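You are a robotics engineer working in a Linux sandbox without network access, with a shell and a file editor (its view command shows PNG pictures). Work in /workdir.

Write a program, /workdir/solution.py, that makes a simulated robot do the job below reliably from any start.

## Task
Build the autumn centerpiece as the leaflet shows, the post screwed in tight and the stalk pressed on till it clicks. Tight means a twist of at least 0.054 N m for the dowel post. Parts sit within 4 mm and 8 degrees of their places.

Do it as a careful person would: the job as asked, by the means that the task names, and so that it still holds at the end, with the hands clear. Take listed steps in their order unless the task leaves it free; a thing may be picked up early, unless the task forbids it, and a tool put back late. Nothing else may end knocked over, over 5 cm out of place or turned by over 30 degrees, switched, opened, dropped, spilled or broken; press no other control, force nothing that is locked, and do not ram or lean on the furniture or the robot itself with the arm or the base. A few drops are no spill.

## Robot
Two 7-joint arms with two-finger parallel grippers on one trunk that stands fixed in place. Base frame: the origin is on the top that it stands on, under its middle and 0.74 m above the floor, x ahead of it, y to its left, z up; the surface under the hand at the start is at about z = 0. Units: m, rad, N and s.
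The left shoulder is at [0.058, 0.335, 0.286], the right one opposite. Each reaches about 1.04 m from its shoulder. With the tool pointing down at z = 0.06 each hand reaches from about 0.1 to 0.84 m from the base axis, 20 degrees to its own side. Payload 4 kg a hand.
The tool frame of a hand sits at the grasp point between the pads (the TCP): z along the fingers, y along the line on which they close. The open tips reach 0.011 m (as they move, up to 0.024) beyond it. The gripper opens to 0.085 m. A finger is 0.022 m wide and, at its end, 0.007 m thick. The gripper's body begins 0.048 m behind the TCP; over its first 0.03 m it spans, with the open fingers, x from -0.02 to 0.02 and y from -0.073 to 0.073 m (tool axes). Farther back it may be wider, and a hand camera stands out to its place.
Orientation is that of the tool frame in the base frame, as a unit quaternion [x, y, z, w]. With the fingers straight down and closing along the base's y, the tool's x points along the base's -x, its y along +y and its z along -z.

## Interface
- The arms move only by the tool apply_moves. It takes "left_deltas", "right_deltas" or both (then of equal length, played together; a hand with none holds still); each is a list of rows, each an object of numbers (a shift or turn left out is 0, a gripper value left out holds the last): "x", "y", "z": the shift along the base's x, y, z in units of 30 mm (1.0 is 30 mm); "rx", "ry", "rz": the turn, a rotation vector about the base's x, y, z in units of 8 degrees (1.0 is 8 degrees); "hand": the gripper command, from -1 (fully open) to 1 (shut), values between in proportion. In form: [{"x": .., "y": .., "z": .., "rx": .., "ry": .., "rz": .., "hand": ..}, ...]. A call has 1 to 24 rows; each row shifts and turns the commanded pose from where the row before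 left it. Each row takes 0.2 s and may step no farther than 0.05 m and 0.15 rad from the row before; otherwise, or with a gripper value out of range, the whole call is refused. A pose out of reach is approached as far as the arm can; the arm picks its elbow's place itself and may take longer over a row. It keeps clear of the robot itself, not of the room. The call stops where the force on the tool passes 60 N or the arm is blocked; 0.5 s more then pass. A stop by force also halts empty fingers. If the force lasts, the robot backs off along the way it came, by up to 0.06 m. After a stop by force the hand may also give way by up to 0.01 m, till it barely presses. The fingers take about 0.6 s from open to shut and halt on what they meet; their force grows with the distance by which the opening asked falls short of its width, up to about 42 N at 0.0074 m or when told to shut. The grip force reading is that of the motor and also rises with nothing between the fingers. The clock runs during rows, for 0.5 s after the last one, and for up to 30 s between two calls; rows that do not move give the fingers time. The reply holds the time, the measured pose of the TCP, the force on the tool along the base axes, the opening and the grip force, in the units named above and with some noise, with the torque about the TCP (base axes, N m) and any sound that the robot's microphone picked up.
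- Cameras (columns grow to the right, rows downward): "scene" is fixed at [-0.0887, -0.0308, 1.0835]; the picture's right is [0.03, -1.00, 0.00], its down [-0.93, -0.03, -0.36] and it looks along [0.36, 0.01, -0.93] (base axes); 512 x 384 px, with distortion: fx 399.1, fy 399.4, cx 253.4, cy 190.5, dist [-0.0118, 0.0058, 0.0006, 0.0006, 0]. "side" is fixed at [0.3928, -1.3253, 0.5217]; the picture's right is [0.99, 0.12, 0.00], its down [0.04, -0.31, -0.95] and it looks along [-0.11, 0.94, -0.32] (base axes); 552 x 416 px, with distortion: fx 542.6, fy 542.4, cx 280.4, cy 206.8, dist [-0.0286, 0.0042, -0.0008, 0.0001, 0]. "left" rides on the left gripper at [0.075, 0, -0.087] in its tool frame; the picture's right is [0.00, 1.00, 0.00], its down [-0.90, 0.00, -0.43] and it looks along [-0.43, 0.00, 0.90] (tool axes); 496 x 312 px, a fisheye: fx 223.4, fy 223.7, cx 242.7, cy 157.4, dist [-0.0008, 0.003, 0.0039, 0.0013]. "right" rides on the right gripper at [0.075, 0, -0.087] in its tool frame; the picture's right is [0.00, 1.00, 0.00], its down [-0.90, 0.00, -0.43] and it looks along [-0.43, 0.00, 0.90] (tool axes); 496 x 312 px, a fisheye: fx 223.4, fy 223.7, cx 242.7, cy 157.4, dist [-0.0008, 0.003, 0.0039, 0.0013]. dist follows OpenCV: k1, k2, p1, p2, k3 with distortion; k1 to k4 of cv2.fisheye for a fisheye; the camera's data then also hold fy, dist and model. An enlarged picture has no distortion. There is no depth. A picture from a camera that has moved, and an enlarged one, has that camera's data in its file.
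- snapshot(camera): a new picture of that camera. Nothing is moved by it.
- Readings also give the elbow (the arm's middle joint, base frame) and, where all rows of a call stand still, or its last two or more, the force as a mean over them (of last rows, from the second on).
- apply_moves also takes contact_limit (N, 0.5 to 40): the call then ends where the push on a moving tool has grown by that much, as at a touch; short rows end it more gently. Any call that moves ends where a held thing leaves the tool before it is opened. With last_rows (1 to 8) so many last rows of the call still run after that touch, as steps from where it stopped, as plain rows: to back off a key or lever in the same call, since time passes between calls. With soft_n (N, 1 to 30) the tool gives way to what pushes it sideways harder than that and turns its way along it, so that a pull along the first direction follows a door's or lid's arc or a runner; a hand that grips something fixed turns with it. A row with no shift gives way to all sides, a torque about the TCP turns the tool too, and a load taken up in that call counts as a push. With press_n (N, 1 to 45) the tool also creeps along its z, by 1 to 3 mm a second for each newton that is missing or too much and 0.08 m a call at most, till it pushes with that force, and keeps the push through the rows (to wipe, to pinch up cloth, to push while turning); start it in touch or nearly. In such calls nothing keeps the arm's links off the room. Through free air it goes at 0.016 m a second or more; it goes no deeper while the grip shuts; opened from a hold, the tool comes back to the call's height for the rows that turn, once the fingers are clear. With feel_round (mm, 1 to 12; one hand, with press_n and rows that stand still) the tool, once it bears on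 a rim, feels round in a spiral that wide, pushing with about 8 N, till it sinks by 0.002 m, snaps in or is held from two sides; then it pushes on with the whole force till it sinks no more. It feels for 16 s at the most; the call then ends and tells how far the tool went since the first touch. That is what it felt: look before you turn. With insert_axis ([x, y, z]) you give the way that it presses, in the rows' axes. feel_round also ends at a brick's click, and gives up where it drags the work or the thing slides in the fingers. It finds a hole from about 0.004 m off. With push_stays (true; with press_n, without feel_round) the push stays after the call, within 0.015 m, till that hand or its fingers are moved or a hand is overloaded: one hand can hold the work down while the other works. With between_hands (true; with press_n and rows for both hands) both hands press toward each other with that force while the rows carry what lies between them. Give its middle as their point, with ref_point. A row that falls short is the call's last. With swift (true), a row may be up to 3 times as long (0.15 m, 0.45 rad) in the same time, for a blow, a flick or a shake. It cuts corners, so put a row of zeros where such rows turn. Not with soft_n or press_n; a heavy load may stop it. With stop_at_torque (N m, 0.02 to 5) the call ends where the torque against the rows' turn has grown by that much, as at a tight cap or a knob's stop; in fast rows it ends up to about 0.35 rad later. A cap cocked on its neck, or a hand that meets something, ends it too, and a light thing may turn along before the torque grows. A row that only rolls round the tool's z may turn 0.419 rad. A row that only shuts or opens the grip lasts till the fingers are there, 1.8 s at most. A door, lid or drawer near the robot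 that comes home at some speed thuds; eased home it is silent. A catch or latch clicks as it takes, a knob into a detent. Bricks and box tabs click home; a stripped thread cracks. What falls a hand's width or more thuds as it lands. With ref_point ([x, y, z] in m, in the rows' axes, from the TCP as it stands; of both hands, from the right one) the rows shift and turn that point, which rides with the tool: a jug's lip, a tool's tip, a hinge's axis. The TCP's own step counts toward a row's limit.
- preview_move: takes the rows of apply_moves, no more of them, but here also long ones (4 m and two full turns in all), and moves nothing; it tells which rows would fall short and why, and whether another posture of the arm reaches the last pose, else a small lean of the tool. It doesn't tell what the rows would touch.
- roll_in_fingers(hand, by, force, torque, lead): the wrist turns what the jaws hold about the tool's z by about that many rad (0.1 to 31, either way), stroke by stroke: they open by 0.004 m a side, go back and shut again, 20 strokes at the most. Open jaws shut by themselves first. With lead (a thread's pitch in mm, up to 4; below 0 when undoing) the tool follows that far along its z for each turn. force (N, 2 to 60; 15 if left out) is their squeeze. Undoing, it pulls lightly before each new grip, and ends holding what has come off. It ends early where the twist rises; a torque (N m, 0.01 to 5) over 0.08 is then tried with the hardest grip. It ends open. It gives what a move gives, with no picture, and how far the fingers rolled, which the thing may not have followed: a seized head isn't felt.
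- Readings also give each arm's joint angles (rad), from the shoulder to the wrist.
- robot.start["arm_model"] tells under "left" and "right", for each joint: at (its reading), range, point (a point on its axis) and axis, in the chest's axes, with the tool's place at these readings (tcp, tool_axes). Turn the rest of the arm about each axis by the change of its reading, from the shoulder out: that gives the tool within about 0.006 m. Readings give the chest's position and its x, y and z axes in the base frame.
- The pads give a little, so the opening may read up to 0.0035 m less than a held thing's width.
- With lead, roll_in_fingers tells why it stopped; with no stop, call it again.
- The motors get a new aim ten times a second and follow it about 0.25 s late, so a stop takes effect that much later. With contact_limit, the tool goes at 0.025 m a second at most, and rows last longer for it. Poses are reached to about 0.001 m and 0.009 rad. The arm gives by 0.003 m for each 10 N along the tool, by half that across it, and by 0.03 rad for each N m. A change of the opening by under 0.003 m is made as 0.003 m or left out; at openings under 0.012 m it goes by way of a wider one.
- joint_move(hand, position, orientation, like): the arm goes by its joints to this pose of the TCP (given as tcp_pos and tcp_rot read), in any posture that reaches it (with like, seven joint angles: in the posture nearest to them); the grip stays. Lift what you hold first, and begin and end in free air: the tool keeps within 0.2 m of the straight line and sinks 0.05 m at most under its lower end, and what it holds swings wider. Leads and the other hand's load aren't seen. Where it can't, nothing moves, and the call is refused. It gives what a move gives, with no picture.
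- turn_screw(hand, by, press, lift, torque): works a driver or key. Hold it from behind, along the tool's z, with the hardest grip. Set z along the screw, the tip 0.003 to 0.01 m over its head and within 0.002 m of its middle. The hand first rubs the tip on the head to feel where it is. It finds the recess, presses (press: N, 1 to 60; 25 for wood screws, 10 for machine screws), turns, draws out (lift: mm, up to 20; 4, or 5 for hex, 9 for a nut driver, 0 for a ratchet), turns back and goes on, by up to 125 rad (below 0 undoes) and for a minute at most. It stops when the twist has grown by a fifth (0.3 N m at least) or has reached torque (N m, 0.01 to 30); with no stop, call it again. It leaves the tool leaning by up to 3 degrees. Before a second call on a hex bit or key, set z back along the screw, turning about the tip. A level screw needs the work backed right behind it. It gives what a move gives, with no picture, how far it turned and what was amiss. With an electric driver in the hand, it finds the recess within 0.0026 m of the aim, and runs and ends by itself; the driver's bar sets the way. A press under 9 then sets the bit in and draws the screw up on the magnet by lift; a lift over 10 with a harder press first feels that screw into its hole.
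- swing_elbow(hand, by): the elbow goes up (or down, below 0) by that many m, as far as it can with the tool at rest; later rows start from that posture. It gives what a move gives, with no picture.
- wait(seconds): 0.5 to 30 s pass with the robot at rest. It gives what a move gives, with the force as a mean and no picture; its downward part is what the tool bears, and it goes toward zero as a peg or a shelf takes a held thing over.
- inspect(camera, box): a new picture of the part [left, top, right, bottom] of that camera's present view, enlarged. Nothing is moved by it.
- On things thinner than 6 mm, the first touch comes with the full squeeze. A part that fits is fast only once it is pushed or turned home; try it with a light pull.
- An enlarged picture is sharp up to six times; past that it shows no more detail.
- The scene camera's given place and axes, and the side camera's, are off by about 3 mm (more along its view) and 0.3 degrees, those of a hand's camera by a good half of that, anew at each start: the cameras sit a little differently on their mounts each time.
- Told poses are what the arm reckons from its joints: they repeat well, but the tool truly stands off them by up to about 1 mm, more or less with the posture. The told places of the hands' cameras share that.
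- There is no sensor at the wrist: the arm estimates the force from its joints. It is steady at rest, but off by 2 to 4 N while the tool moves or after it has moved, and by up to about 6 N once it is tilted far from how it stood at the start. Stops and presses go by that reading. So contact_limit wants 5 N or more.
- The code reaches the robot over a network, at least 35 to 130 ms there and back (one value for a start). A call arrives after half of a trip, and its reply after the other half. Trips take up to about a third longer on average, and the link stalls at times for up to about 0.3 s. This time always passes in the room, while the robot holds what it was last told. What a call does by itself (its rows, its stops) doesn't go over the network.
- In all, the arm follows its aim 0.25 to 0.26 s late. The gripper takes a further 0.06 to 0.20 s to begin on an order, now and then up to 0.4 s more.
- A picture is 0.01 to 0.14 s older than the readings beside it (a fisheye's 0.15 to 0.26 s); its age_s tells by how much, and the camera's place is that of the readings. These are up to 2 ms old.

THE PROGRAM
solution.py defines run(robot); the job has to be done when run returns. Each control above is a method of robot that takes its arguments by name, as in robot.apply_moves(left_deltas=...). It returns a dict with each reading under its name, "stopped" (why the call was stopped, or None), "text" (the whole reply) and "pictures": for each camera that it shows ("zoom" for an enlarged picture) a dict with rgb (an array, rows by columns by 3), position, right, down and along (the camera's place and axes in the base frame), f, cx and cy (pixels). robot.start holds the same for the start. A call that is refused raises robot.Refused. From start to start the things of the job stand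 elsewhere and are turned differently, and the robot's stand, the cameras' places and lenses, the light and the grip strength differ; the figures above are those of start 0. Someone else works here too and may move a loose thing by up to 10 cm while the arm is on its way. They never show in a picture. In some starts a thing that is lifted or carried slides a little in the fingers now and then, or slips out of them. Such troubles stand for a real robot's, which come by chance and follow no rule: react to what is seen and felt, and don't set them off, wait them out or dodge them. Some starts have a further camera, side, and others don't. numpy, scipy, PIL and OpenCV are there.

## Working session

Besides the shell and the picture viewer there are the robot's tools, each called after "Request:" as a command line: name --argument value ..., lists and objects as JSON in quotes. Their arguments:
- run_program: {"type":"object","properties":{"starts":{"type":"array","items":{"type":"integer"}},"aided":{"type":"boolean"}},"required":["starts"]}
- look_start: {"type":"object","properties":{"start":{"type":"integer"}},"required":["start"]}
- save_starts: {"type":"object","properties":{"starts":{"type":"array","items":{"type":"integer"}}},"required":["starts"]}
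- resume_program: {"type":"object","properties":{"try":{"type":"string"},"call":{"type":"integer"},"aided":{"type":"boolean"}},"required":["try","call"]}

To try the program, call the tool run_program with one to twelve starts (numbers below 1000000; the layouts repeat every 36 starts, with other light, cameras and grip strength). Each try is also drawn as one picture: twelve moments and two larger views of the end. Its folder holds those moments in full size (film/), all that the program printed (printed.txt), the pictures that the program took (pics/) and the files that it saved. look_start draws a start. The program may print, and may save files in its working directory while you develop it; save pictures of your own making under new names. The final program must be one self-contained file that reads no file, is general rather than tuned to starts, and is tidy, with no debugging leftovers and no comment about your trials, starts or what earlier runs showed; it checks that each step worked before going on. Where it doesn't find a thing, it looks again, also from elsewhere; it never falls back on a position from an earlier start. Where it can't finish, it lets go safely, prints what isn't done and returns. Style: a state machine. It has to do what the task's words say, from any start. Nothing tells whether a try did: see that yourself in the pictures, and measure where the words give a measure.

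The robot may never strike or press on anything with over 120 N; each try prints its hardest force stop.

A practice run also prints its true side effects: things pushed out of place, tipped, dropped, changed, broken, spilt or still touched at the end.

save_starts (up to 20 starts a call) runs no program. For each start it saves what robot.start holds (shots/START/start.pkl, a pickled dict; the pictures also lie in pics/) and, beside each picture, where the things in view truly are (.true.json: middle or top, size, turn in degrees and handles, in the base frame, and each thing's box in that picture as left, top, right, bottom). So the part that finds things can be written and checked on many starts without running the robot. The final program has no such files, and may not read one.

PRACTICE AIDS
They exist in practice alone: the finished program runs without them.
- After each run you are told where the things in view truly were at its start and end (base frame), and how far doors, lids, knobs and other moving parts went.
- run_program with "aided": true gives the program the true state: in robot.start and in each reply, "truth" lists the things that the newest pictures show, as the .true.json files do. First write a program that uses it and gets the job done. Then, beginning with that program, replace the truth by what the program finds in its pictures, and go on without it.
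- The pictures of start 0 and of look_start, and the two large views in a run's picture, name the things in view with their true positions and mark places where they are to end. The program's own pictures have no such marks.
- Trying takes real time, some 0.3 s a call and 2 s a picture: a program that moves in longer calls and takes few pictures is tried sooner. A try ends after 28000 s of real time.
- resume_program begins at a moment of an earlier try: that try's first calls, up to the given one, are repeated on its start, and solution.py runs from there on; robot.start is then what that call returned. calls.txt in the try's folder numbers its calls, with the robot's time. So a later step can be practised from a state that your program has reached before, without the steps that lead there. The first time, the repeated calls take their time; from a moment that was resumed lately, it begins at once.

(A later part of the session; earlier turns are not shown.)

```bash
cd /workdir && cat src/c_vision.py; head -c 1500 src/c0_colours.py; echo ...; tail -22 src/c0_colours.py | cut -c1-160
```

```text
# ---------------------------------------------------------------- pictures

class Picture:
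    """An enlarged, undistorted picture of a hand's camera."""

    def __init__(self, data, camera, tool, opening, focus, load=None):
        self.camera, self.tool, self.opening, self.focus, self.load = camera, tool, opening, focus, load
        self.f, self.centre = data['f'], np.array([data['cx'], data['cy']])
        self.rgb = cv2.GaussianBlur(data['rgb'].astype(np.float32), (0, 0), 0.8)
        self.size = np.array(self.rgb.shape[1::-1])
        red, green, blue = np.moveaxis(np.log(self.rgb + 8), -1, 0)
        self.tones = np.dstack([2.2 * (red - green), 1.5 * (blue - green), green])
        self.shares = None

    def project(self, points):
        local = self.camera.into(points)
        return self.f * local[..., :2] / np.maximum(local[..., 2:], 0.01) + self.centre

    def rays(self, pixels):
        flat = (np.asarray(pixels) - self.centre) / self.f
        return unit(np.concatenate([flat, np.ones_like(flat[..., :1])], -1) @ self.camera.axes.T)

    def at_height(self, pixels, z):
        rays = self.rays(pixels)
        return self.camera.p + rays * (z - self.camera.p[2]) / np.minimum(rays[..., 2:], -0.02)

    def scale(self, points):
        """Pixels to the metre there."""
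        return self.f / np.maximum(self.camera.into(points)[..., 2], 0.01)

    def shows(self, points, border=0):
        pixels = self.project(points)
        return ((pixels > border) & (pixels < self.size - 1 - border)).all(-1) & ~self.behind_fingers(points)

    def behind_fingers(self, points):
        """Whether the gripper is in the line of sight to these points."""
        eye, y, z = self.tool.into(self.camera.p), self.opening / 2, fingertip(self.opening)
        way = self.tool.into(points) - eye
        way = np.where(abs(way) < 1e-9, 1e-9, way)
        boxes = [((-0.02, -0.075, -0.2), (0.02, 0.075, z - 0.062))]
        for side in (1, -1):
            boxes += [((-0.0115, side * (y + 0.0004), z - 0.04), (0.0115, side * (y + 0.013), z + 0.0005)),
                      ((-0.02, side * (y + 0.003), z - 0.065), (0.02, side * (y + 0.03), z - 0.036))]
        hidden = np.zeros(way.shape[:-1], bool)
        for corner, opposite in boxes:
            first, second = (corner - eye) / way, (opposite - eye) / way
            enter, leave = np.minimum(first, second).max(-1), np.maximum(first, second).min(-1)
            hidden |= (enter < leave) & (enter < 1) & (leave > 0)
        return hidden

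    def looks(self):
        """For each pixel: warmth, tint, lightness and roughness."""
        red, green, blue = np.moveaxis(np.log(self.rgb + 8), -1, 0)
        light = (red + green) / 2
        zoom = 1000 / self.scale(self.focus)
        coarse = cv2.resize(cv2.GaussianBlur(light, (0, 0), 0.4 / zoom), None, fx=zoom, fy=zoom)
        rough = np.sqrt(np.maximum(cv2.cornerMinEigenVal(coarse, 7), 0))
        rough = cv2.resize(cv2.GaussianBlur(rough, (0, 0), 1.0), light.shape[::-1])
        return np.dstack([0.55 * (red - green) - 0.83 * (blue - green), 0.83 * (red - green) + 0.55 * (blue - green),
                          light, np.log(rough + 0.01)])

    def colour(self, names):
        """For each pixel, the chance that it has one of these colours."""
        if self.shares is None:
            self.shares = colour_shares(self.looks())
        return sum(self.shares[name] for name in names)


def sample(image, pixels):
    pixels = np.asarray(pixels, np.float32)
    return cv2.remap(image, pixels[..., 0], pixels[..., 1], cv2.INTER_LINEAR, borderMode=cv2.BORDER_REPLICATE)


def colour_at(points, colours, pictures):
    """The chance that the points have one of the colours; not a number where no picture shows them."""
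    points = points.reshape(-1, *points.shape[-2:])
    seen = np.array([picture.shows(points) for picture in pictures])
    values = np.array([sample(picture.colour(colours), picture.project(points)) for picture in pictures])
    return (values * seen).sum(0) / np.where(seen.any(0), seen.sum(0), np.nan)


# ---------------------------------------------------------------- the edges that a thing should show

@dataclass
class Edges:
    points: np.ndarray
    along: np.ndarray       # direction of the edge
    outward: np.ndarray     # away from the thing's own colour
    slack: np.ndarray       # how far the real edge may stray
    outer: np.ndarray       # whether it borders on the background
    dark: np.ndarray        # whether it runs round a dark hole

    def only(self, keep):
        return Edges(*(values[keep] for values in vars(self).values()))


def make_edges(points, along, outward, slack, outer, dark=False):
    return Edges(points, np.broadcast_to(along, points.shape), np.broadcast_to(outward, points.shape),
                 *(np.broadcast_to(value, len(points)) for value in (slack, outer, dark)))


def joined(pieces):
    return Edges(*(np.concatenate(values) for values in zip(*(vars(piece).values() for piece in pieces))))


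def circle(centre, radius, spacing, slack, outer, dark=False):
    out = heading(np.linspace(0, 2 * np.pi, max(10, int(2 * np.pi * radius / spacing)), endpoint=False))
    return make_edges(centre + radius * out, np.cross(UP, out), out, slack, outer, dark)


def rim_edges(kind, eye, spacing):
    """The rims of the holes in the face that is turned to the eye."""
    pieces = []
    for x, y, z, radius in kind.rims:
        face, sign = (kind.height, 1) if z > kind.height / 2 else (0.0, -1)
        if sign * (eye[2] - face) > 0.15 * np.linalg.norm(eye - [x, y, face]):
            rim = circle([x, y, z], radius, min(spacing, 0.0012), 0.0002, False, radius < 0.007 < kind.height)
            crossing = rim.points + (eye - rim.points) * ((face - z) / (eye[2] - z))
            pieces.append(rim.only(np.linalg.norm(crossing[:, :2] - [x, y], axis=1) < radius + abs(face - z) + 1e-6))
    return pieces


def flat_edges(kind, eye, spacing):
    corners = np.vstack([kind.outline, kind.outline[:1]])
    run = np.r_[0, np.cumsum(np.linalg.norm(np.diff(corners, axis=0), axis=1))]
    stops = np.arange(spacing / 2, run[-1], spacing)

    def walk(by):
        return np.stack([np.interp(by % run[-1], run, corners[:, i]) for i in (0, 1)] + [0 * by], -1)
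    foot, along = walk(stops), unit(walk(stops + 0.001) - walk(stops - 0.001))
    outward = np.cross(along, UP)
    side_seen = ((eye - foot) * outward).sum(1) > 0
    near, far = (foot + kind.height * UP, foot) if eye[2] > kind.height / 2 else (foot, foot + kind.height * UP)
    return [make_edges(near, along, outward, kind.profile[0, 2], ~side_seen),
            make_edges(far, along, outward, kind.profile[0, 2], True).only(side_seen)]


def turned_edges(kind, eye, spacing):
    """Where the surface of a turned part bends away from the eye, as far as the part doesn't hide it."""
    z, r, slack = kind.profile.T
    dz, dr = np.diff(np.r_[0, z, z[-1]]), np.diff(np.r_[0, r, 0])
    faces = unit(np.c_[dz, -dr])                        # their normals: away from the axis, along it
    reach, azimuth = max(np.hypot(eye[0], eye[1]), 1e-6), np.arctan2(eye[1], eye[0])
    pieces = []
    for i in range(len(z)):
        if faces[i, 0] * faces[i + 1, 1] > faces[i, 1] * faces[i + 1, 0]:
            ring = circle([0, 0, z[i]], r[i], spacing, slack[i], True)
            normals = [ring.outward * face[0] + UP * face[1] for face in faces[i:i + 2]]
            seen = [((eye - ring.points) * normal).sum(1) > 0 for normal in normals]
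            sight = unit(eye - ring.points)
            normal = normals[0] + normals[1]
            ring.outward = normal - sight * (normal * sight).sum(1, keepdims=True)
            ring.outer = seen[0] != seen[1]
            crease = faces[i] @ faces[i + 1] < 0.8 and r[i] > 0.0035 and slack[i] < 0.0003
            pieces.append(ring.only(ring.outer | (seen[0] & crease)))
        if i and faces[i, 0] > 0.05:
            cosine = (r[i] - faces[i, 1] / faces[i, 0] * (eye[2] - z[i])) / reach
            count = int(round(np.hypot(dz[i], dr[i]) * reach / np.linalg.norm(eye - z[i] * UP) / spacing))
            share = ((np.arange(count) + 0.5) / max(count, 1))[:, None]
            for side in (1, -1) if abs(cosine) < 1 else ():
                out = heading(np.array(azimuth + side * np.arccos(cosine)))
                step = dr[i] * out + dz[i] * UP
                pieces.append(make_edges(r[i - 1] * out + z[i - 1] * UP + share * step, unit(step),
                                         faces[i, 0] * out + faces[i, 1] * UP, max(slack[i - 1], slack[i]), True))
    edges = joined(pieces)
    steps = np.geomspace(0.0008, 2 * kind.size, 28)
    line = edges.points[:, None] + np.r_[steps, -steps][:, None] * unit(eye - edges.points)[:, None]
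    inside = np.hypot(line[..., 0], line[..., 1]) < kind.radius_at(line[..., 2]) - 0.0002
    edges.outer = edges.outer & ~inside[:, len(steps):].any(1)
    return [edges.only(~inside[:, :len(steps)].any(1) & (edges.outer | (edges.slack < 0.0005)))]


def edges_of(kind, pose, picture, blockers=()):
    eye = pose.into(picture.camera.p)
    spacing = max(3 / picture.scale(pose.p), min(kind.size, 0.05) / 22)
    edges = joined((flat_edges if kind.flat else turned_edges)(kind, eye, spacing) + rim_edges(kind, eye, spacing))
    edges.points, edges.along, edges.outward = pose.out(edges.points), *([edges.along, edges.outward] @ pose.axes.T)
    edges = edges.only(picture.shows(edges.points, 3))
    for blocker in [*blockers, picture.load] if picture.load and picture.load.kind is not kind else blockers:
        edges = edges.only(~blocker.covers(picture.camera.p, edges.points))
    return edges


# ---------------------------------------------------------------- fitting poses to pictures

CHANCE_REWARD = 0.35    # what a line earns on a busy picture by luck


def freedom(shift=(0, 0, 0), turn=(0, 0, 0), axes=np.eye(3)):
    """The motions that a fit may make: columns of (shift, turn) along the given axes, as large as they are likely."""
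    sizes = np.r_[np.multiply(shift, MM), np.multiply(turn, DEG)]
    return (np.kron(np.eye(2), axes) * sizes)[:, sizes > 0]


def moved(pose, pivot, motion):
    turn = spin(motion[3:])
    return Pose(pivot + motion[:3] + turn @ (pose.p - pivot), turn @ pose.axes)


class Probes:
    """Short lines across the expected edges, with what the picture shows along each of them."""

    def __init__(self, picture, edges, colours, pivot, motions, doubt):
        pixels = picture.project(edges.points)

        def flow(shift):
            return (picture.project(edges.points + 1e-4 * shift) - pixels) / 1e-4
        along = unit(flow(edges.along))
        across = along[:, ::-1] * [1, -1]
        across *= np.where((flow(edges.outward) * across).sum(1) < 0, -1, 1)[:, None]
        self.scale, self.outer, self.count = picture.scale(edges.points), edges.outer, len(pixels)
        self.slack = np.hypot(edges.slack * self.scale, 0.8)
        gains = [(flow(motion[:3] + np.cross(motion[3:], edges.points - pivot)) * across).sum(1)
                 for motion in motions.T]
        self.gains = np.stack(gains + [0.6 * edges.slack * self.scale * edges.outer], -1)   # the last: its size
        if self.count == 0:
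            return
        self.half = int(min(90, (3 * np.linalg.norm(self.gains @ doubt, axis=1) + 3 * self.slack).max() + 8))
        lines = pixels[:, None] + np.arange(-self.half, self.half + 1)[:, None] * across[:, None]
        tones = sum(sample(picture.tones, lines + side * along[:, None]) for side in (-1.5, 0, 1.5)) / 3
        step = np.linalg.norm(ndimage.correlate1d(tones, [-0.5, -0.5, 0, 0.5, 0.5], axis=1, mode='nearest'), axis=2)
        crest = (step / (ndimage.maximum_filter1d(step, 7, axis=1) + 1e-6)) ** 8
        crest /= np.maximum(ndimage.uniform_filter1d(crest, 5, axis=1) * 5, 1)
        self.edge = crest * step ** 2 / (step ** 2 + 0.1 ** 2)
        self.contrast = np.tanh(-2 * self.fall(tones[..., 2])) * edges.dark[:, None]
        if colours:
            self.contrast += self.fall(sample(picture.colour(colours), lines)) * edges.outer[:, None]
        self.edge *= np.where((edges.outer | edges.dark)[:, None], 0.75 + 0.25 * self.contrast, 1)

    def fall(self, values):
        """By how much the values along each line are higher just inside than just outside."""
        span = int(max(3, 0.0025 * np.median(self.scale)))
        total = np.pad(np.cumsum(values, 1), ((0, 0), (span, span)), mode='edge')
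        fall = (2 * total[:, span:-span] - total[:, :-2 * span] - total[:, 2 * span:]) / span
        fall[:, :span] = fall[:, -span:] = 0
        return fall

    def table(self, blur):
        """The reward for each line at each offset, for edges that may be off by this many pixels."""
        width = np.hypot(self.slack, blur)[:, None]
        length = self.edge.shape[1]
        spread = np.exp(-2 * (np.pi * width * np.fft.rfftfreq(length + 40)) ** 2)
        near = np.fft.irfft(np.fft.rfft(self.edge, length + 40) * spread, length + 40)[:, :length] * width * 2.5
        return np.tanh(1.3 * near) + 0.6 * np.maximum(self.contrast, -0.3)

    def rewards(self, table, trials):
        """(trial, line): the reward after each trial motion."""
        offsets = np.clip(trials @ self.gains.T + self.half, 0, 2 * self.half - 1e-3)
        first = offsets.astype(int)
        share, first = offsets - first, first + np.arange(self.count) * table.shape[1]
        return table.take(first) * (1 - share) + table.take(first + 1) * share


@dataclass
class Fit:
    pose: Pose
    support: float      # how well the pictures show the expected edges, about 0 to 1
    fill: float = 0.0   # the share of it that has the expected colour

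    @property
    def score(self):
        return self.support + 0.6 * self.fill


def fit(edges_for, colours, pose, pivot, motions, pictures, effort=1.0):
    """The pose near the given one whose edges the pictures show best, by a narrowing random search."""
    random = np.random.default_rng(0)
    count, trials = motions.shape[1] + 1, int(400 * effort)
    state, doubt = np.zeros(count), np.eye(count)
    for narrowest in (0.25, 0.06, 0.0) if effort >= 1 else (0.2, 0.0):
        now, base = moved(pose, pivot, motions @ state[:-1]), np.r_[state[:-1], 0]
        probes = [Probes(picture, edges_for(now, picture), colours, pivot + motions[:3] @ state[:-1], motions, doubt)
                  for picture in pictures]
        probes = [probe for probe in probes if probe.count >= 8]
        if not probes:
            return Fit(pose, 0.0)
        for round_number in range(5):
            tried = state + random.standard_normal((trials, count)) @ doubt.T
            tried[0] = state
            worth = -0.5 * (tried ** 2).sum(1)
            for probe in probes:
                table = probe.table(0.35 * np.linalg.norm(probe.gains @ doubt, axis=1))
                worth += probe.rewards(table, tried - base).sum(1) * min(0.5, 70 / probe.count)
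            best = tried[np.argsort(-worth)[:trials // 12]]
            if narrowest == 0 and round_number == 4:
                best = best[:8]
            state = best[:len(best) // 2].mean(0)
            scatter = (best - state).T @ (best - state) / len(best)
            doubt = np.linalg.cholesky(0.8 * scatter + 0.2 * doubt @ doubt.T * 0.5 + 1e-8 * np.eye(count))
        doubt = np.linalg.cholesky(doubt @ doubt.T + narrowest ** 2 * np.eye(count))
    rewards = np.concatenate([probe.rewards(probe.table(0.0), (state - base)[None])[0] for probe in probes])
    outer = sum(probe.outer.sum() for probe in probes)
    support = CHANCE_REWARD + (rewards - CHANCE_REWARD).sum() / max(outer, 0.6 * len(rewards))
    return Fit(moved(pose, pivot, motions @ state[:-1]), float(support))


def fit_part(kind, pose, motions, pictures, pivot=None, blockers=(), effort=1.0):
    pivot = pose.out(kind.bulk) if pivot is None else pivot
    found = fit(lambda now, picture: edges_of(kind, now, picture, blockers), kind.colours, pose, pivot, motions,
                pictures, effort)
    found.fill = fill_of(Part(kind, found.pose), pictures)
    return found


def fill_of(part, pictures):
    """The share of a part's body that has its colour in the pictures."""
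    chances = colour_at(part.pose.out(part.kind.body), part.kind.colours, pictures)
    return float(np.nansum(chances) / max(np.isfinite(chances).sum(), chances.size / 2))


# ---------------------------------------------------------------- colours

# Swatches: the colour, its log weight, and the middle and spread of warmth, tint, lightness and roughness.
SWATCHES = [
    ('other',  10.1, (-0.20, -0.05, 4.60, -4.19), (0.05, 0.025, 0.17, 0.20)),
    ('other',   9.1, (-0.17, -0.03, 4.40, -3.93), (0.06, 0.027, 0.22, 0.25)),
    ('other',   6.2, (-0.06,  0.04, 4.00, -3.35), (0.12, 0.052, 0.37, 0.52)),
    ('other',   3.6, ( 0.65,  0.08, 4.36, -2.81), (0.23, 0.098, 0.63, 0.40)),
    ('other',   8.9, ( 0.65,  0.07, 4.71, -4.07), (0.09, 0.020, 0.18, 0.25)),
    ('other',   8.5, ( 0.58,  0.03, 5.03, -4.28), (0.11, 0.032, 0.18, 0.22)),
    ('other',   6.2, ( 0.18,  0.02, 5.04, -3.94), (0.06, 0.019, 0.20, 0.28)),
    ('other',   5.9, ( 0.49,  0.05, 4.65, -3.76), (0.15, 0.040, 0.42, 0.46)),
    ('paper',   6.2, ( 0.21,  0.03, 4.80, -3.18), (0.08, 0.038, 0.31, 0.60)),
    ('paper',   8.7, ( 0.19,  0.01, 5.18, -4.28), (0.05, 0.024, 0.19, 0.27)),
    ('pale',    6.5, ( 0.58, -0.01, 4.92, -3.35), (0.12, 0.031, 0.34, 0.61)),
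    ('pale',    0.7, ( 1.05,  0.09, 4.53, -2.47), (0.24, 0.136, 0.54, 0.86)),
    ('pale',    9.3, ( 0.49, -0.02, 5.16, -4.15), (0.08, 0.024, 0.20, 0.24)),
    ('walnut',  7.8, ( 0.31,  0.11, 4.57, -4.14), (0.07, 0.032, 0.21, 0.29)),
    ('walnut',  5.8, ( 0.31,  0.10, 4.43, -3.54), (0.07, 0.033, 0.23, 0.67)),
    ('green',   8.4, ( 0.35, -0.41, 4.79, -3.95), (0.07, 0.076, 0.16, 0.47)),
    ('green',   4.4, ( 0.48, -0.46, 4.14, -2.77), (0....
    ('scales',  7.1, ( 0.36,  0.07, 4.17, -1.81), (0.06, 0.023, 0.30, 0.45)),
    ('brass',   4.7, ( 1.33, -0.34, 4.42, -2.49), (0.13, 0.068, 0.25, 0.59)),
    ('brass',   4.6, ( 0.73, -0.30, 5.13, -2.67), (0.14, 0.091, 0.35, 0.49)),
    ('brass',   2.3, ( 0.14, -0.10, 5.45, -3.21), (0.14, 0.075, 0.18, 0.63)),
    ('brass',   0.0, ( 1.23,  0.03, 3.74, -2.12), (0.21, 0.160, 0.49, 0.54)),
    ('red',     3.2, ( 0.56,  0.57, 3.99, -1.87), (0.10, 0.171, 0.42, 0.49)),
    ('red',     8.2, ( 0.67,  0.69, 3.99, -2.19), (0.06, 0.048, 0.26, 0.47)),
    ('yellow',  6.5, ( 1.22, -0.41, 4.22, -2.26), (0.10, 0.063, 0.29, 0.54)),
    ('yellow',  2.2, ( 0.92, -0.13, 4.18, -1.74), (0.16, 0.140, 0.74, 0.48)),
    ('pink',    5.9, ( 0.44,  0.81, 4.19, -1.99), (0.10, 0.197, 0.34, 0.64)),
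]


def colour_shares(looks):
    """For each colour, a map of the chance that a pixel has it."""
    names, weights, middles, spreads = (np.array(column) for column in zip(*SWATCHES))
    terms = np.hstack([middles, np.full_like(middles, -0.5)]) / np.tile(spreads, 2) ** 2
    fits = terms.astype(np.float32) @ np.dstack([looks, looks ** 2]).reshape(-1, 8).T
    fits += (weights - 0.5 * ((middles / spreads) ** 2).sum(1))[:, None].astype(np.float32)
    fits = np.exp(np.maximum(fits - fits.max(0), -30))
    fits /= fits.sum(0)
    return {name: fits[names == name].sum(0).reshape(looks.shape[:2]) for name in set(names)}
```

```bash
cd /workdir && cat src/d1_room.py src/d2_find.py
```

```text
# ---------------------------------------------------------------- room for the hand

def fingertip(width):
    """How far the fingertips reach beyond the TCP at an opening."""
    return (24.3 - 57.15 * (1 - np.cos(np.arcsin((width / MM / 2 - 5) / 57.15)))) * MM


def bar(start, end, radius):
    """Balls (x, y, z, radius) along a line."""
    count = int(np.linalg.norm(np.subtract(end, start)) / max(radius, 7)) + 2
    return np.c_[np.linspace(start, end, count), np.full(count, radius)]


@lru_cache(64)
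def hand_balls(width, tips_only=False):
    """The gripper with its camera and wrist as balls in the tool frame."""
    y, z = width / MM / 2, fingertip(width) / MM
    knuckle = (55 + 0.18 * y, -63 - 0.56 * y)
    half = [bar((-11, y, z), (11, y, z), 0), bar((-11, y + 7, z), (11, y + 7, z), 0)]
    if tips_only:
        return np.vstack(half + [tip * [1, -1, 1, 1] for tip in half]) * MM
    for x in (-11, 0, 11):
        half += [bar((x, y, z), (x, y, z - 38), 0), bar((x, y + 12.5, z - 6), (x, y + 12.5, z - 40), 0),
                 bar((x * 0.64, y + 7, z - 43), (x * 0.64, y + 25, z - 50), 7),
                 bar((x * 0.64, y + 25, z - 50), (x * 0.64, *knuckle), 7),
                 bar((x * 1.23, y + 7, z - 43), (x * 1.23, 12.7, -77), 6)]
    half += [bar((0, *knuckle), (0, 30, -90), 12)]
    across = [(0, -60, 8, 12), (0, -78, 22, 20), (-10, -98, 14, 20), (10, -98, 14, 20),   # palm
              (-48, -88, 12, 5), (-37, -88, 12, 5), (-48, -101, 12, 5), (-48, -114, 12, 5),
              (68, -95, 18, 4), (77, -91, 18, 4), (85, -88, 18, 4), (90, -96, 18, 4),     # camera
              (94, -104, 18, 4), (72, -106, 18, 6), (60, -113, 12, 4), (49, -118, 12, 4), (40, -124, 12, 4),
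              (47, -152, 36, 10), (67, -152, 36, 10)]
    half += [bar((x, 0, z), (x, reach, z), radius) for x, z, reach, radius in across]
    rim = [(32 * np.cos(a), 32 * np.sin(a), -108, 6) for a in np.linspace(0, np.pi, 13)]
    half = np.vstack(half + [rim])
    wrist = bar((0, 0, -140), (0, 0, -310), 42)
    return np.vstack([half, half[half[:, 1] > 0] * [1, -1, 1, 1], wrist]) * MM


def part_balls(part):
    """A part as balls, in the frame that its pose is given in."""
    kind = part.kind
    if kind.flat:
        reach = kind.radius - kind.width / 4
        local = [(x, y, kind.height / 2, 0.006) for x in np.linspace(-reach, reach, 5)
                 for y in (-kind.width / 2, kind.width / 2)]
    else:
        heights = np.linspace(0, kind.height, 8)
        local = [(0, 0, z, kind.radius_at(z)) for z in heights]
    local = np.array(local)
    return np.c_[part.pose.out(local[:, :3]), local[:, 3]]


def prism(middle, top, radius=0.0, half=(0.0, 0.0), yaw=0.0):
    """An upright obstacle: a rectangle grown by a radius, solid from its top down."""
    return [middle[0], middle[1], yaw, half[0], half[1], radius, top]


def part_prisms(part):
    kind, pose = part.kind, part.pose
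    lean = np.hypot(*pose.axis[:2])
    if kind.flat:
        along = pose.axes[:, 0]
        return [prism(pose.p, part.middle[2] + kind.height / 2 + lean * kind.radius, kind.width / 2,
                      (kind.radius - kind.width / 2, 0), np.arctan2(along[1], along[0]))]
    if lean < 0.1:
        z, r, _ = kind.profile.T
        z = z if pose.axis[2] > 0 else kind.height - z
        foot = part.middle[2] - kind.height / 2
        return [prism(part.middle, foot + z[r >= share * kind.radius].max() + gap, share * kind.radius)
                for share, gap in ((1.0, 0.004), (0.7, 0.002), (0.3, 0.0))]
    edges = np.linspace(0, kind.height, 5)
    prisms = []
    for low, high in zip(edges, edges[1:]):
        radius = kind.radius_at(np.linspace(low, high, 9)).max()
        middle, flat = pose.out([0, 0, (low + high) / 2]), radius * abs(pose.axis[2])
        top = middle[2] + radius * lean + (high - low) / 2 * abs(pose.axis[2])
        prisms.append(prism(middle, top, flat, ((high - low) / 2 * lean, radius - flat),
                            np.arctan2(pose.axis[1], pose.axis[0])))
    return prisms


def placed_balls(balls, places, axes):
    """Balls of the tool frame at many poses: (pose, ball, 3) and their radii."""
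    return places[:, None] + np.einsum('nij,kj->nki', axes, balls[:, :3]), balls[:, 3]


def beside(points, obstacle):
    """Level distance of points from a prism's side."""
    x, y, yaw, half_x, half_y, radius, _ = obstacle
    dx, dy = points[..., 0] - x, points[..., 1] - y
    along = abs(dx * np.cos(yaw) + dy * np.sin(yaw)) - half_x
    across = abs(dy * np.cos(yaw) - dx * np.sin(yaw)) - half_y
    inside = np.minimum(np.maximum(along, across), 0)
    return np.hypot(np.maximum(along, 0), np.maximum(across, 0)) + inside - radius


def clearances(points, radii, prisms):
    """(pose, prism): the gap between the balls of each pose and each prism."""
    gaps = np.full((len(points), len(prisms)), 0.05)
    lowest = (points[..., 2] - radii).min(0)
    for i, obstacle in enumerate(prisms):
        low = lowest < obstacle[-1] + 0.03
        if low.any():
            side, above = beside(points[:, low], obstacle), points[:, low, 2] - obstacle[-1]
            gap = np.hypot(np.maximum(side, 0), np.maximum(above, 0)) + np.minimum(np.maximum(side, above), 0)
            gaps[:, i] = np.minimum((gap - radii[low]).min(1), 0.05)
    return gaps


def rise_needed(points, radii, prisms, margin):
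    """For each pose, how far it must rise (or may sink, below 0) to clear every prism by a margin."""
    rise = np.full(len(points), -1.0)
    for obstacle in prisms:
        near = beside(points, obstacle) < radii + margin
        rise = np.maximum(rise, np.where(near, obstacle[-1] + margin + radii - points[..., 2], -1).max(1))
    return rise


# Furnishings, from the middle of the tray that they stand on: x, y, half side, top, and what they are made for.
TRAY_BLOCKS = {
    'left': [(95, 0, 14, 31, POST), (95, 72, 18, 26, CANDLE), (-3, 72, 13, 26, CONE), (-95, 72, 13, 26, RED)],
    'right': [(95, -50, 18, 26, CANDLE), (92, 45, 13, 26, CONE), (-98, 0, 13, 26, YELLOW), (-98, -75, 13, 26, PINK)]}
TRAY_RISERS = {'left': (-5, -39, 18), 'right': (-3, 59, 18)}
LEAFLET_WIDTH, LEAFLET_SLOPE = 0.423, 1.42


@dataclass
class Room:
    """What the hands have to keep clear of."""
    trays: dict = field(default_factory=dict)     # side: pose of its middle
    plank: Pose = None
    leaflet_y: float = None
    loose: list = field(default_factory=list)
    built: list = field(default_factory=list)
    mirages: list = field(default_factory=list)   # sightings that a closer look did not bear out

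    @property
    def leaflet_x(self):
        """Of the leaflet's front edge, which runs along the back of the trays."""
        return np.mean([tray.p[0] for tray in self.trays.values()]) + 0.168

    def furniture(self):
        prisms = [prism((0, 0), 0, 5.0), prism((0, 0), 0.09, 0.055), prism((0.04, 0), 0.11, 0, (0.04, 0.033)),
                  prism((0.059, 0.335), 0.28, 0.05), prism((0.059, -0.335), 0.28, 0.05)]
        for side, tray in self.trays.items():
            yaw = np.arctan2(tray.axes[1, 0], tray.axes[0, 0])
            prisms.append(prism(tray.p, TRAY.height, 0.01, TRAY.outline.max(0) - 0.01, yaw))
            prisms += [prism(tray.out([x * MM, y * MM, 0]), top * MM, 0, (half * MM, half * MM), yaw)
                       for x, y, half, top, _ in TRAY_BLOCKS[side]]
        if 'left' in self.trays:
            x, y, _ = self.trays['left'].p
            prisms.append(prism((x + 0.095, y + 0.27), 0.115, 0.02, (0.165, 0.105)))      # basket
            prisms.append(prism((x + 0.48, 0), 1.0, 0, (0.1, 2.0)))                        # wall
            if self.leaflet_y is not None:
                for step in np.arange(0.0, 0.18, 0.0225):
                    prisms.append(prism((self.leaflet_x + 0.1 + step, self.leaflet_y), 0.035 + LEAFLET_SLOPE * step, 0,
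                                        (0.1, LEAFLET_WIDTH / 2 + 0.004)))
        if self.plank is not None:
            yaw = np.arctan2(self.plank.axes[1, 0], self.plank.axes[0, 0])
            prisms.append(prism(self.plank.p, PLANK.height, 0.02, PLANK.outline.max(0) - 0.02, yaw))
        return prisms

    def obstacles(self, without=None):
        prisms = self.furniture()
        for part in self.loose + self.built:
            if part is not without:
                prisms += part_prisms(part)
        return np.array(prisms)

    def floor(self, point):
        """The height of the table, tray, riser or plank at a point."""
        boards = [(TRAY, tray) for tray in self.trays.values()] + [(PLANK, self.plank)] * (self.plank is not None)
        heights = [kind.height for kind, pose in boards if (abs(pose.into(point)[:2]) < kind.outline.max(0)).all()]
        heights += [riser.p[2] for riser in self.risers() if np.linalg.norm((riser.p - point)[:2]) < 0.015]
        return max(heights, default=0.0)

    def risers(self):
        """The poses in which a leaf lies on a tray's riser."""
        return [tray @ Pose(np.multiply(TRAY_RISERS[side], MM), spin(np.pi / 2 * UP))
                for side, tray in self.trays.items()]

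    def sockets(self, kind):
        """The poses in which a long part stands in a tray's block."""
        return [tray @ Pose([x * MM, y * MM, TRAY.height]) for side, tray in self.trays.items()
                for x, y, _, _, owner in TRAY_BLOCKS[side] if owner is kind]

    def hidden(self, eye, point):
        """Whether tall furniture stands between the eye and a point, or over it."""
        line = np.linspace(point, eye, 40)
        return any(((beside(line, obstacle) < 0) & (line[:, 2] < obstacle[-1])).any()
                   for obstacle in self.furniture() if obstacle[-1] > PLANK.height + 0.002)

    def move_plank(self, pose):
        """The plank has shifted, and with it what is built on it."""
        for part in self.built:
            part.pose = pose @ self.plank.inverse() @ part.pose
        self.plank = pose

    def under_shelf(self, points, radii):
        """For each pose, whether the hand comes near the shelf on the left wall."""
        edge = self.trays['left'].p[1] + 0.31 if 'left' in self.trays else 0.46
        return ((points[..., 1] + radii > edge) & (points[..., 2] + radii > 0.39)).any(1)


# ---------------------------------------------------------------- finding things

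SEEN = 0.85             # the least score of a fit that counts as a sighting
SOCKET_CREDIT = 0.3     # for a long part that stands in its block
GRID = 0.004
TABLE_X, TABLE_Y = np.arange(0.0, 0.6, GRID), np.arange(-0.7, 0.62, GRID)


def pad_edges(hand, opening):
    """The edges of the two finger pads that the hand's camera sees."""
    y, z = opening / MM / 2, fingertip(opening) / MM
    lines = [((11, 1.6, -33), (11, 1.6, -5)), ((11, 6.8, -33), (11, 6.8, -5)), ((-11, 0.15, -35), (-11, 0.15, -5)),
             ((11, 2.5, -1.7), (11, 6, -1.7)), ((11, 2.5, -36.1), (11, 6, -36.1)), ((-7, 0, 0), (7, 0, 0))]
    pieces = []
    for line in lines:
        for side in (1, -1):
            start, end = hand.out((np.array(line) + [0, y, z]) * [1, side, 1] * MM)
            pieces.append(make_edges(np.linspace(start, end, 12), unit(end - start), hand.axes[:, 0], 0.0001, False))
    return joined(pieces)


def find_board(kind, pictures, yaws, where=True):
    """A rough pose of a plank or tray: where its outline has its colour inside and not outside."""
    xs, ys = np.meshgrid(TABLE_X, TABLE_Y, indexing='ij')
    chance = colour_at(np.dstack([xs, ys, np.full_like(xs, kind.height)]), kind.colours, pictures)
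    chance = np.nan_to_num(chance - 0.4).astype(np.float32)
    span = GRID * np.arange(-52, 53)
    offsets = np.dstack(np.meshgrid(span, span, indexing='ij'))
    best = (-np.inf, None)
    for yaw in yaws:
        side = beside(offsets, prism((0, 0), 0, 0, kind.outline.max(0), yaw))
        template = np.where(side < -0.025, 0.3, np.where(side < 0, 1.0, -1.0 * (side < 0.025)))
        match = np.where(where, cv2.filter2D(chance, -1, template, borderType=cv2.BORDER_CONSTANT), -np.inf)
        if match.max() > best[0]:
            best = (match.max(), Pose([xs.flat[match.argmax()], ys.flat[match.argmax()], 0], spin(yaw * UP)))
    return best[1]


def find_tray(side, pictures):
    rough = find_board(TRAY, pictures, [0.0], TABLE_Y > 0 if side == 'left' else TABLE_Y < 0)
    return fit_part(TRAY, rough, freedom((5, 5, 0), (0, 0, 1.2)), pictures)


def find_plank(pictures):
    """Both ways round are tried; the holes tell them apart."""
    rough = find_board(PLANK, pictures, np.arange(0, 180, 4) * DEG)
    rough = fit_part(PLANK, rough, freedom((5, 5, 0), (0, 0, 2)), pictures).pose
    fits = [fit_part(PLANK, rough @ Pose([0, 0, 0], spin(yaw * UP)), freedom((1, 1, 0), (0, 0, 0.3)), pictures)
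            for yaw in (0.0, np.pi)]
    return max(fits, key=lambda found: found.support)


def find_leaflet(room, pictures):
    """The y of the leaflet's middle."""
    zs, ys = np.meshgrid(np.arange(0.01, 0.16, GRID), TABLE_Y, indexing='ij')
    sheet = np.dstack([room.leaflet_x + zs / LEAFLET_SLOPE, ys, zs])
    chance = np.nan_to_num(colour_at(sheet, ('paper', 'cream'), pictures) - 0.25).sum(0)
    return TABLE_Y[ndimage.uniform_filter1d(chance, int(LEAFLET_WIDTH / GRID), mode='constant').argmax()]


@dataclass
class Spot:
    """A patch of a kind's colour and size in a picture."""
    strength: float
    picture: Picture
    pixel: np.ndarray

    def at(self, room, height):
        """The point that it shows, so high over the table or whatever lies there."""
        floor = room.floor(self.picture.at_height(self.pixel, height + TRAY.height / 2))
        return self.picture.at_height(self.pixel, height + floor)

    def shows(self, part):
        eye = self.picture.camera.p
        return part.covers(eye, self.picture.at_height(self.pixel[None], 0.0))[0]


def spots(kind, pictures, room):
    """Where the kind may be, the likeliest place first."""
    found = []
    for picture in pictures:
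        zoom = 400 / picture.scale(picture.focus)
        chance = cv2.resize(picture.colour(kind.colours), None, fx=zoom, fy=zoom, interpolation=cv2.INTER_AREA)
        blur = 400 * np.sqrt(kind.body.var(0).sum() / 3) * 1.4
        patch = cv2.GaussianBlur(chance, (0, 0), blur) - cv2.GaussianBlur(chance, (0, 0), 2 * blur)
        for row, column in np.argwhere((patch > 0.08) & (patch == ndimage.maximum_filter(patch, 7))):
            pixel = (np.array([column, row]) + 0.5) / zoom - 0.5
            inset = min(*pixel, *(picture.size - pixel)) * zoom / (2.5 * blur)
            found.append(Spot(patch[row, column] * min(inset, 1), picture, pixel))
    kept = []
    for spot in sorted(found, key=lambda spot: -spot.strength):
        point = spot.at(room, kind.bulk[2])
        if spot.picture.shows(point) and -0.06 < point[0] < 0.68 and not room.hidden(spot.picture.camera.p, point):
            if all(np.linalg.norm(point - other.at(room, kind.bulk[2])) > 0.025 for other in kept):
                kept.append(spot)
    return kept


def resting_freedom(kind, pose, shift=3.5):
    """The motions that a fit may make from a guess of how a part rests."""
    turn = (2, 2, 12) if kind.flat else (3, 3, 0) if abs(pose.axis[2]) > 0.99 else (16, 10, 0)
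    return np.c_[freedom((shift, shift, shift)), freedom(turn=turn, axes=pose.axes)]


def resting_poses(kind, spot, room, raised):
    """The ways in which the kind may rest at a spot."""
    for lean in kind.rests:
        for yaw in range(0, 180, 30) if kind.flat else [0] if np.sin(lean) < 0.1 else range(0, 360, 45):
            axes = spin(yaw * DEG * UP) @ spin([0, lean, 0])
            bulk = spot.at(room, kind.depth_under(lean)) if raised is None else raised
            yield Pose(bulk - axes @ kind.bulk, axes)


def triangulated(kind, spot, pictures):
    """The point on the line of sight to a spot where all the pictures show the kind's colour."""
    line = spot.picture.at_height(spot.pixel, np.arange(0.0, 0.17, 0.001)[:, None])
    cloud = line[:, None] + (kind.body - kind.bulk)
    shown = np.min([np.nan_to_num(colour_at(cloud, kind.colours, [picture])).mean(1) for picture in pictures], 0)
    return line[ndimage.gaussian_filter1d(shown, 3).argmax()]


def best_views(kind, point, pictures):
    """The pictures that show most of the kind's colour round a point."""
    fills = np.array([fill_of(Part(kind, Pose(point - kind.bulk)), [picture]) for picture in pictures])
    return [pictures[i] for i in np.argsort(-fills)[:3] if fills[i] >= 0.6 * fills.max()]


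def likelihood(found):
    """Parts mostly stand upright, and seldom on their heads."""
    return found.score + 0.1 * found.pose.axis[2]


def fit_at(kind, spot, pictures, room, stereo):
    """The pose that best explains a spot."""
    raised = triangulated(kind, spot, pictures) if stereo else None
    views = pictures if stereo else best_views(kind, spot.at(room, kind.bulk[2]), pictures)
    rough = [fit_part(kind, pose, resting_freedom(kind, pose), views, effort=0.4)
             for pose in resting_poses(kind, spot, room, raised)]
    fits = [fit_part(kind, found.pose, 0.6 * resting_freedom(kind, found.pose), views)
            for found in sorted(rough, key=likelihood)[-3:]]
    return max(fits, key=likelihood)


def fit_in_socket(kind, socket, pictures, stereo):
    views = pictures if stereo else best_views(kind, socket.out(kind.bulk), pictures)
    block = Part(BLOCK, socket)
    return fit_part(kind, socket, freedom((2.5, 2.5, 1), (0.7, 0.7, 0)), views, socket.p, [block])


def sightings(kind, pictures, room, count, stereo=False):
    """Fits for the likeliest places of a kind in the pictures, best first."""
    fits = [fit_in_socket(kind, socket, pictures, stereo) for socket in room.sockets(kind)
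            if kind.height > 0.1 and any(picture.shows(socket.out(kind.bulk)) for picture in pictures)]
    for found in fits:
        found.support += SOCKET_CREDIT
    places = [spot for spot in spots(kind, pictures, room) if not any(spot.shows(part) for part in room.built)]
    fits += [fit_at(kind, spot, pictures, room, stereo) for spot in places[:count]]
    return sorted((found for found in fits if found.score > SEEN), key=lambda found: -found.score)


def overlap(part, other):
    return np.linalg.norm(part.pose.out(part.kind.bulk) - other.pose.out(other.kind.bulk)) < 0.022


def take_stock(wanted, pictures, room):
    """Adds the wanted kinds that the pictures show to the room's loose parts, each place going to its best fit."""
    wanted = list(wanted)
    fits = [(found.score, Part(kind, found.pose)) for kind in dict.fromkeys(wanted)
            for found in sightings(kind, pictures, room, wanted.count(kind) + 1)]
    for _, part in sorted(fits, key=lambda pair: -pair[0]):
        known = room.loose + room.built + [other for other in room.mirages if other.kind is part.kind]
        if part.kind in wanted and not any(overlap(part, other) for other in known):
            wanted.remove(part.kind)
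            room.loose.append(part)
```

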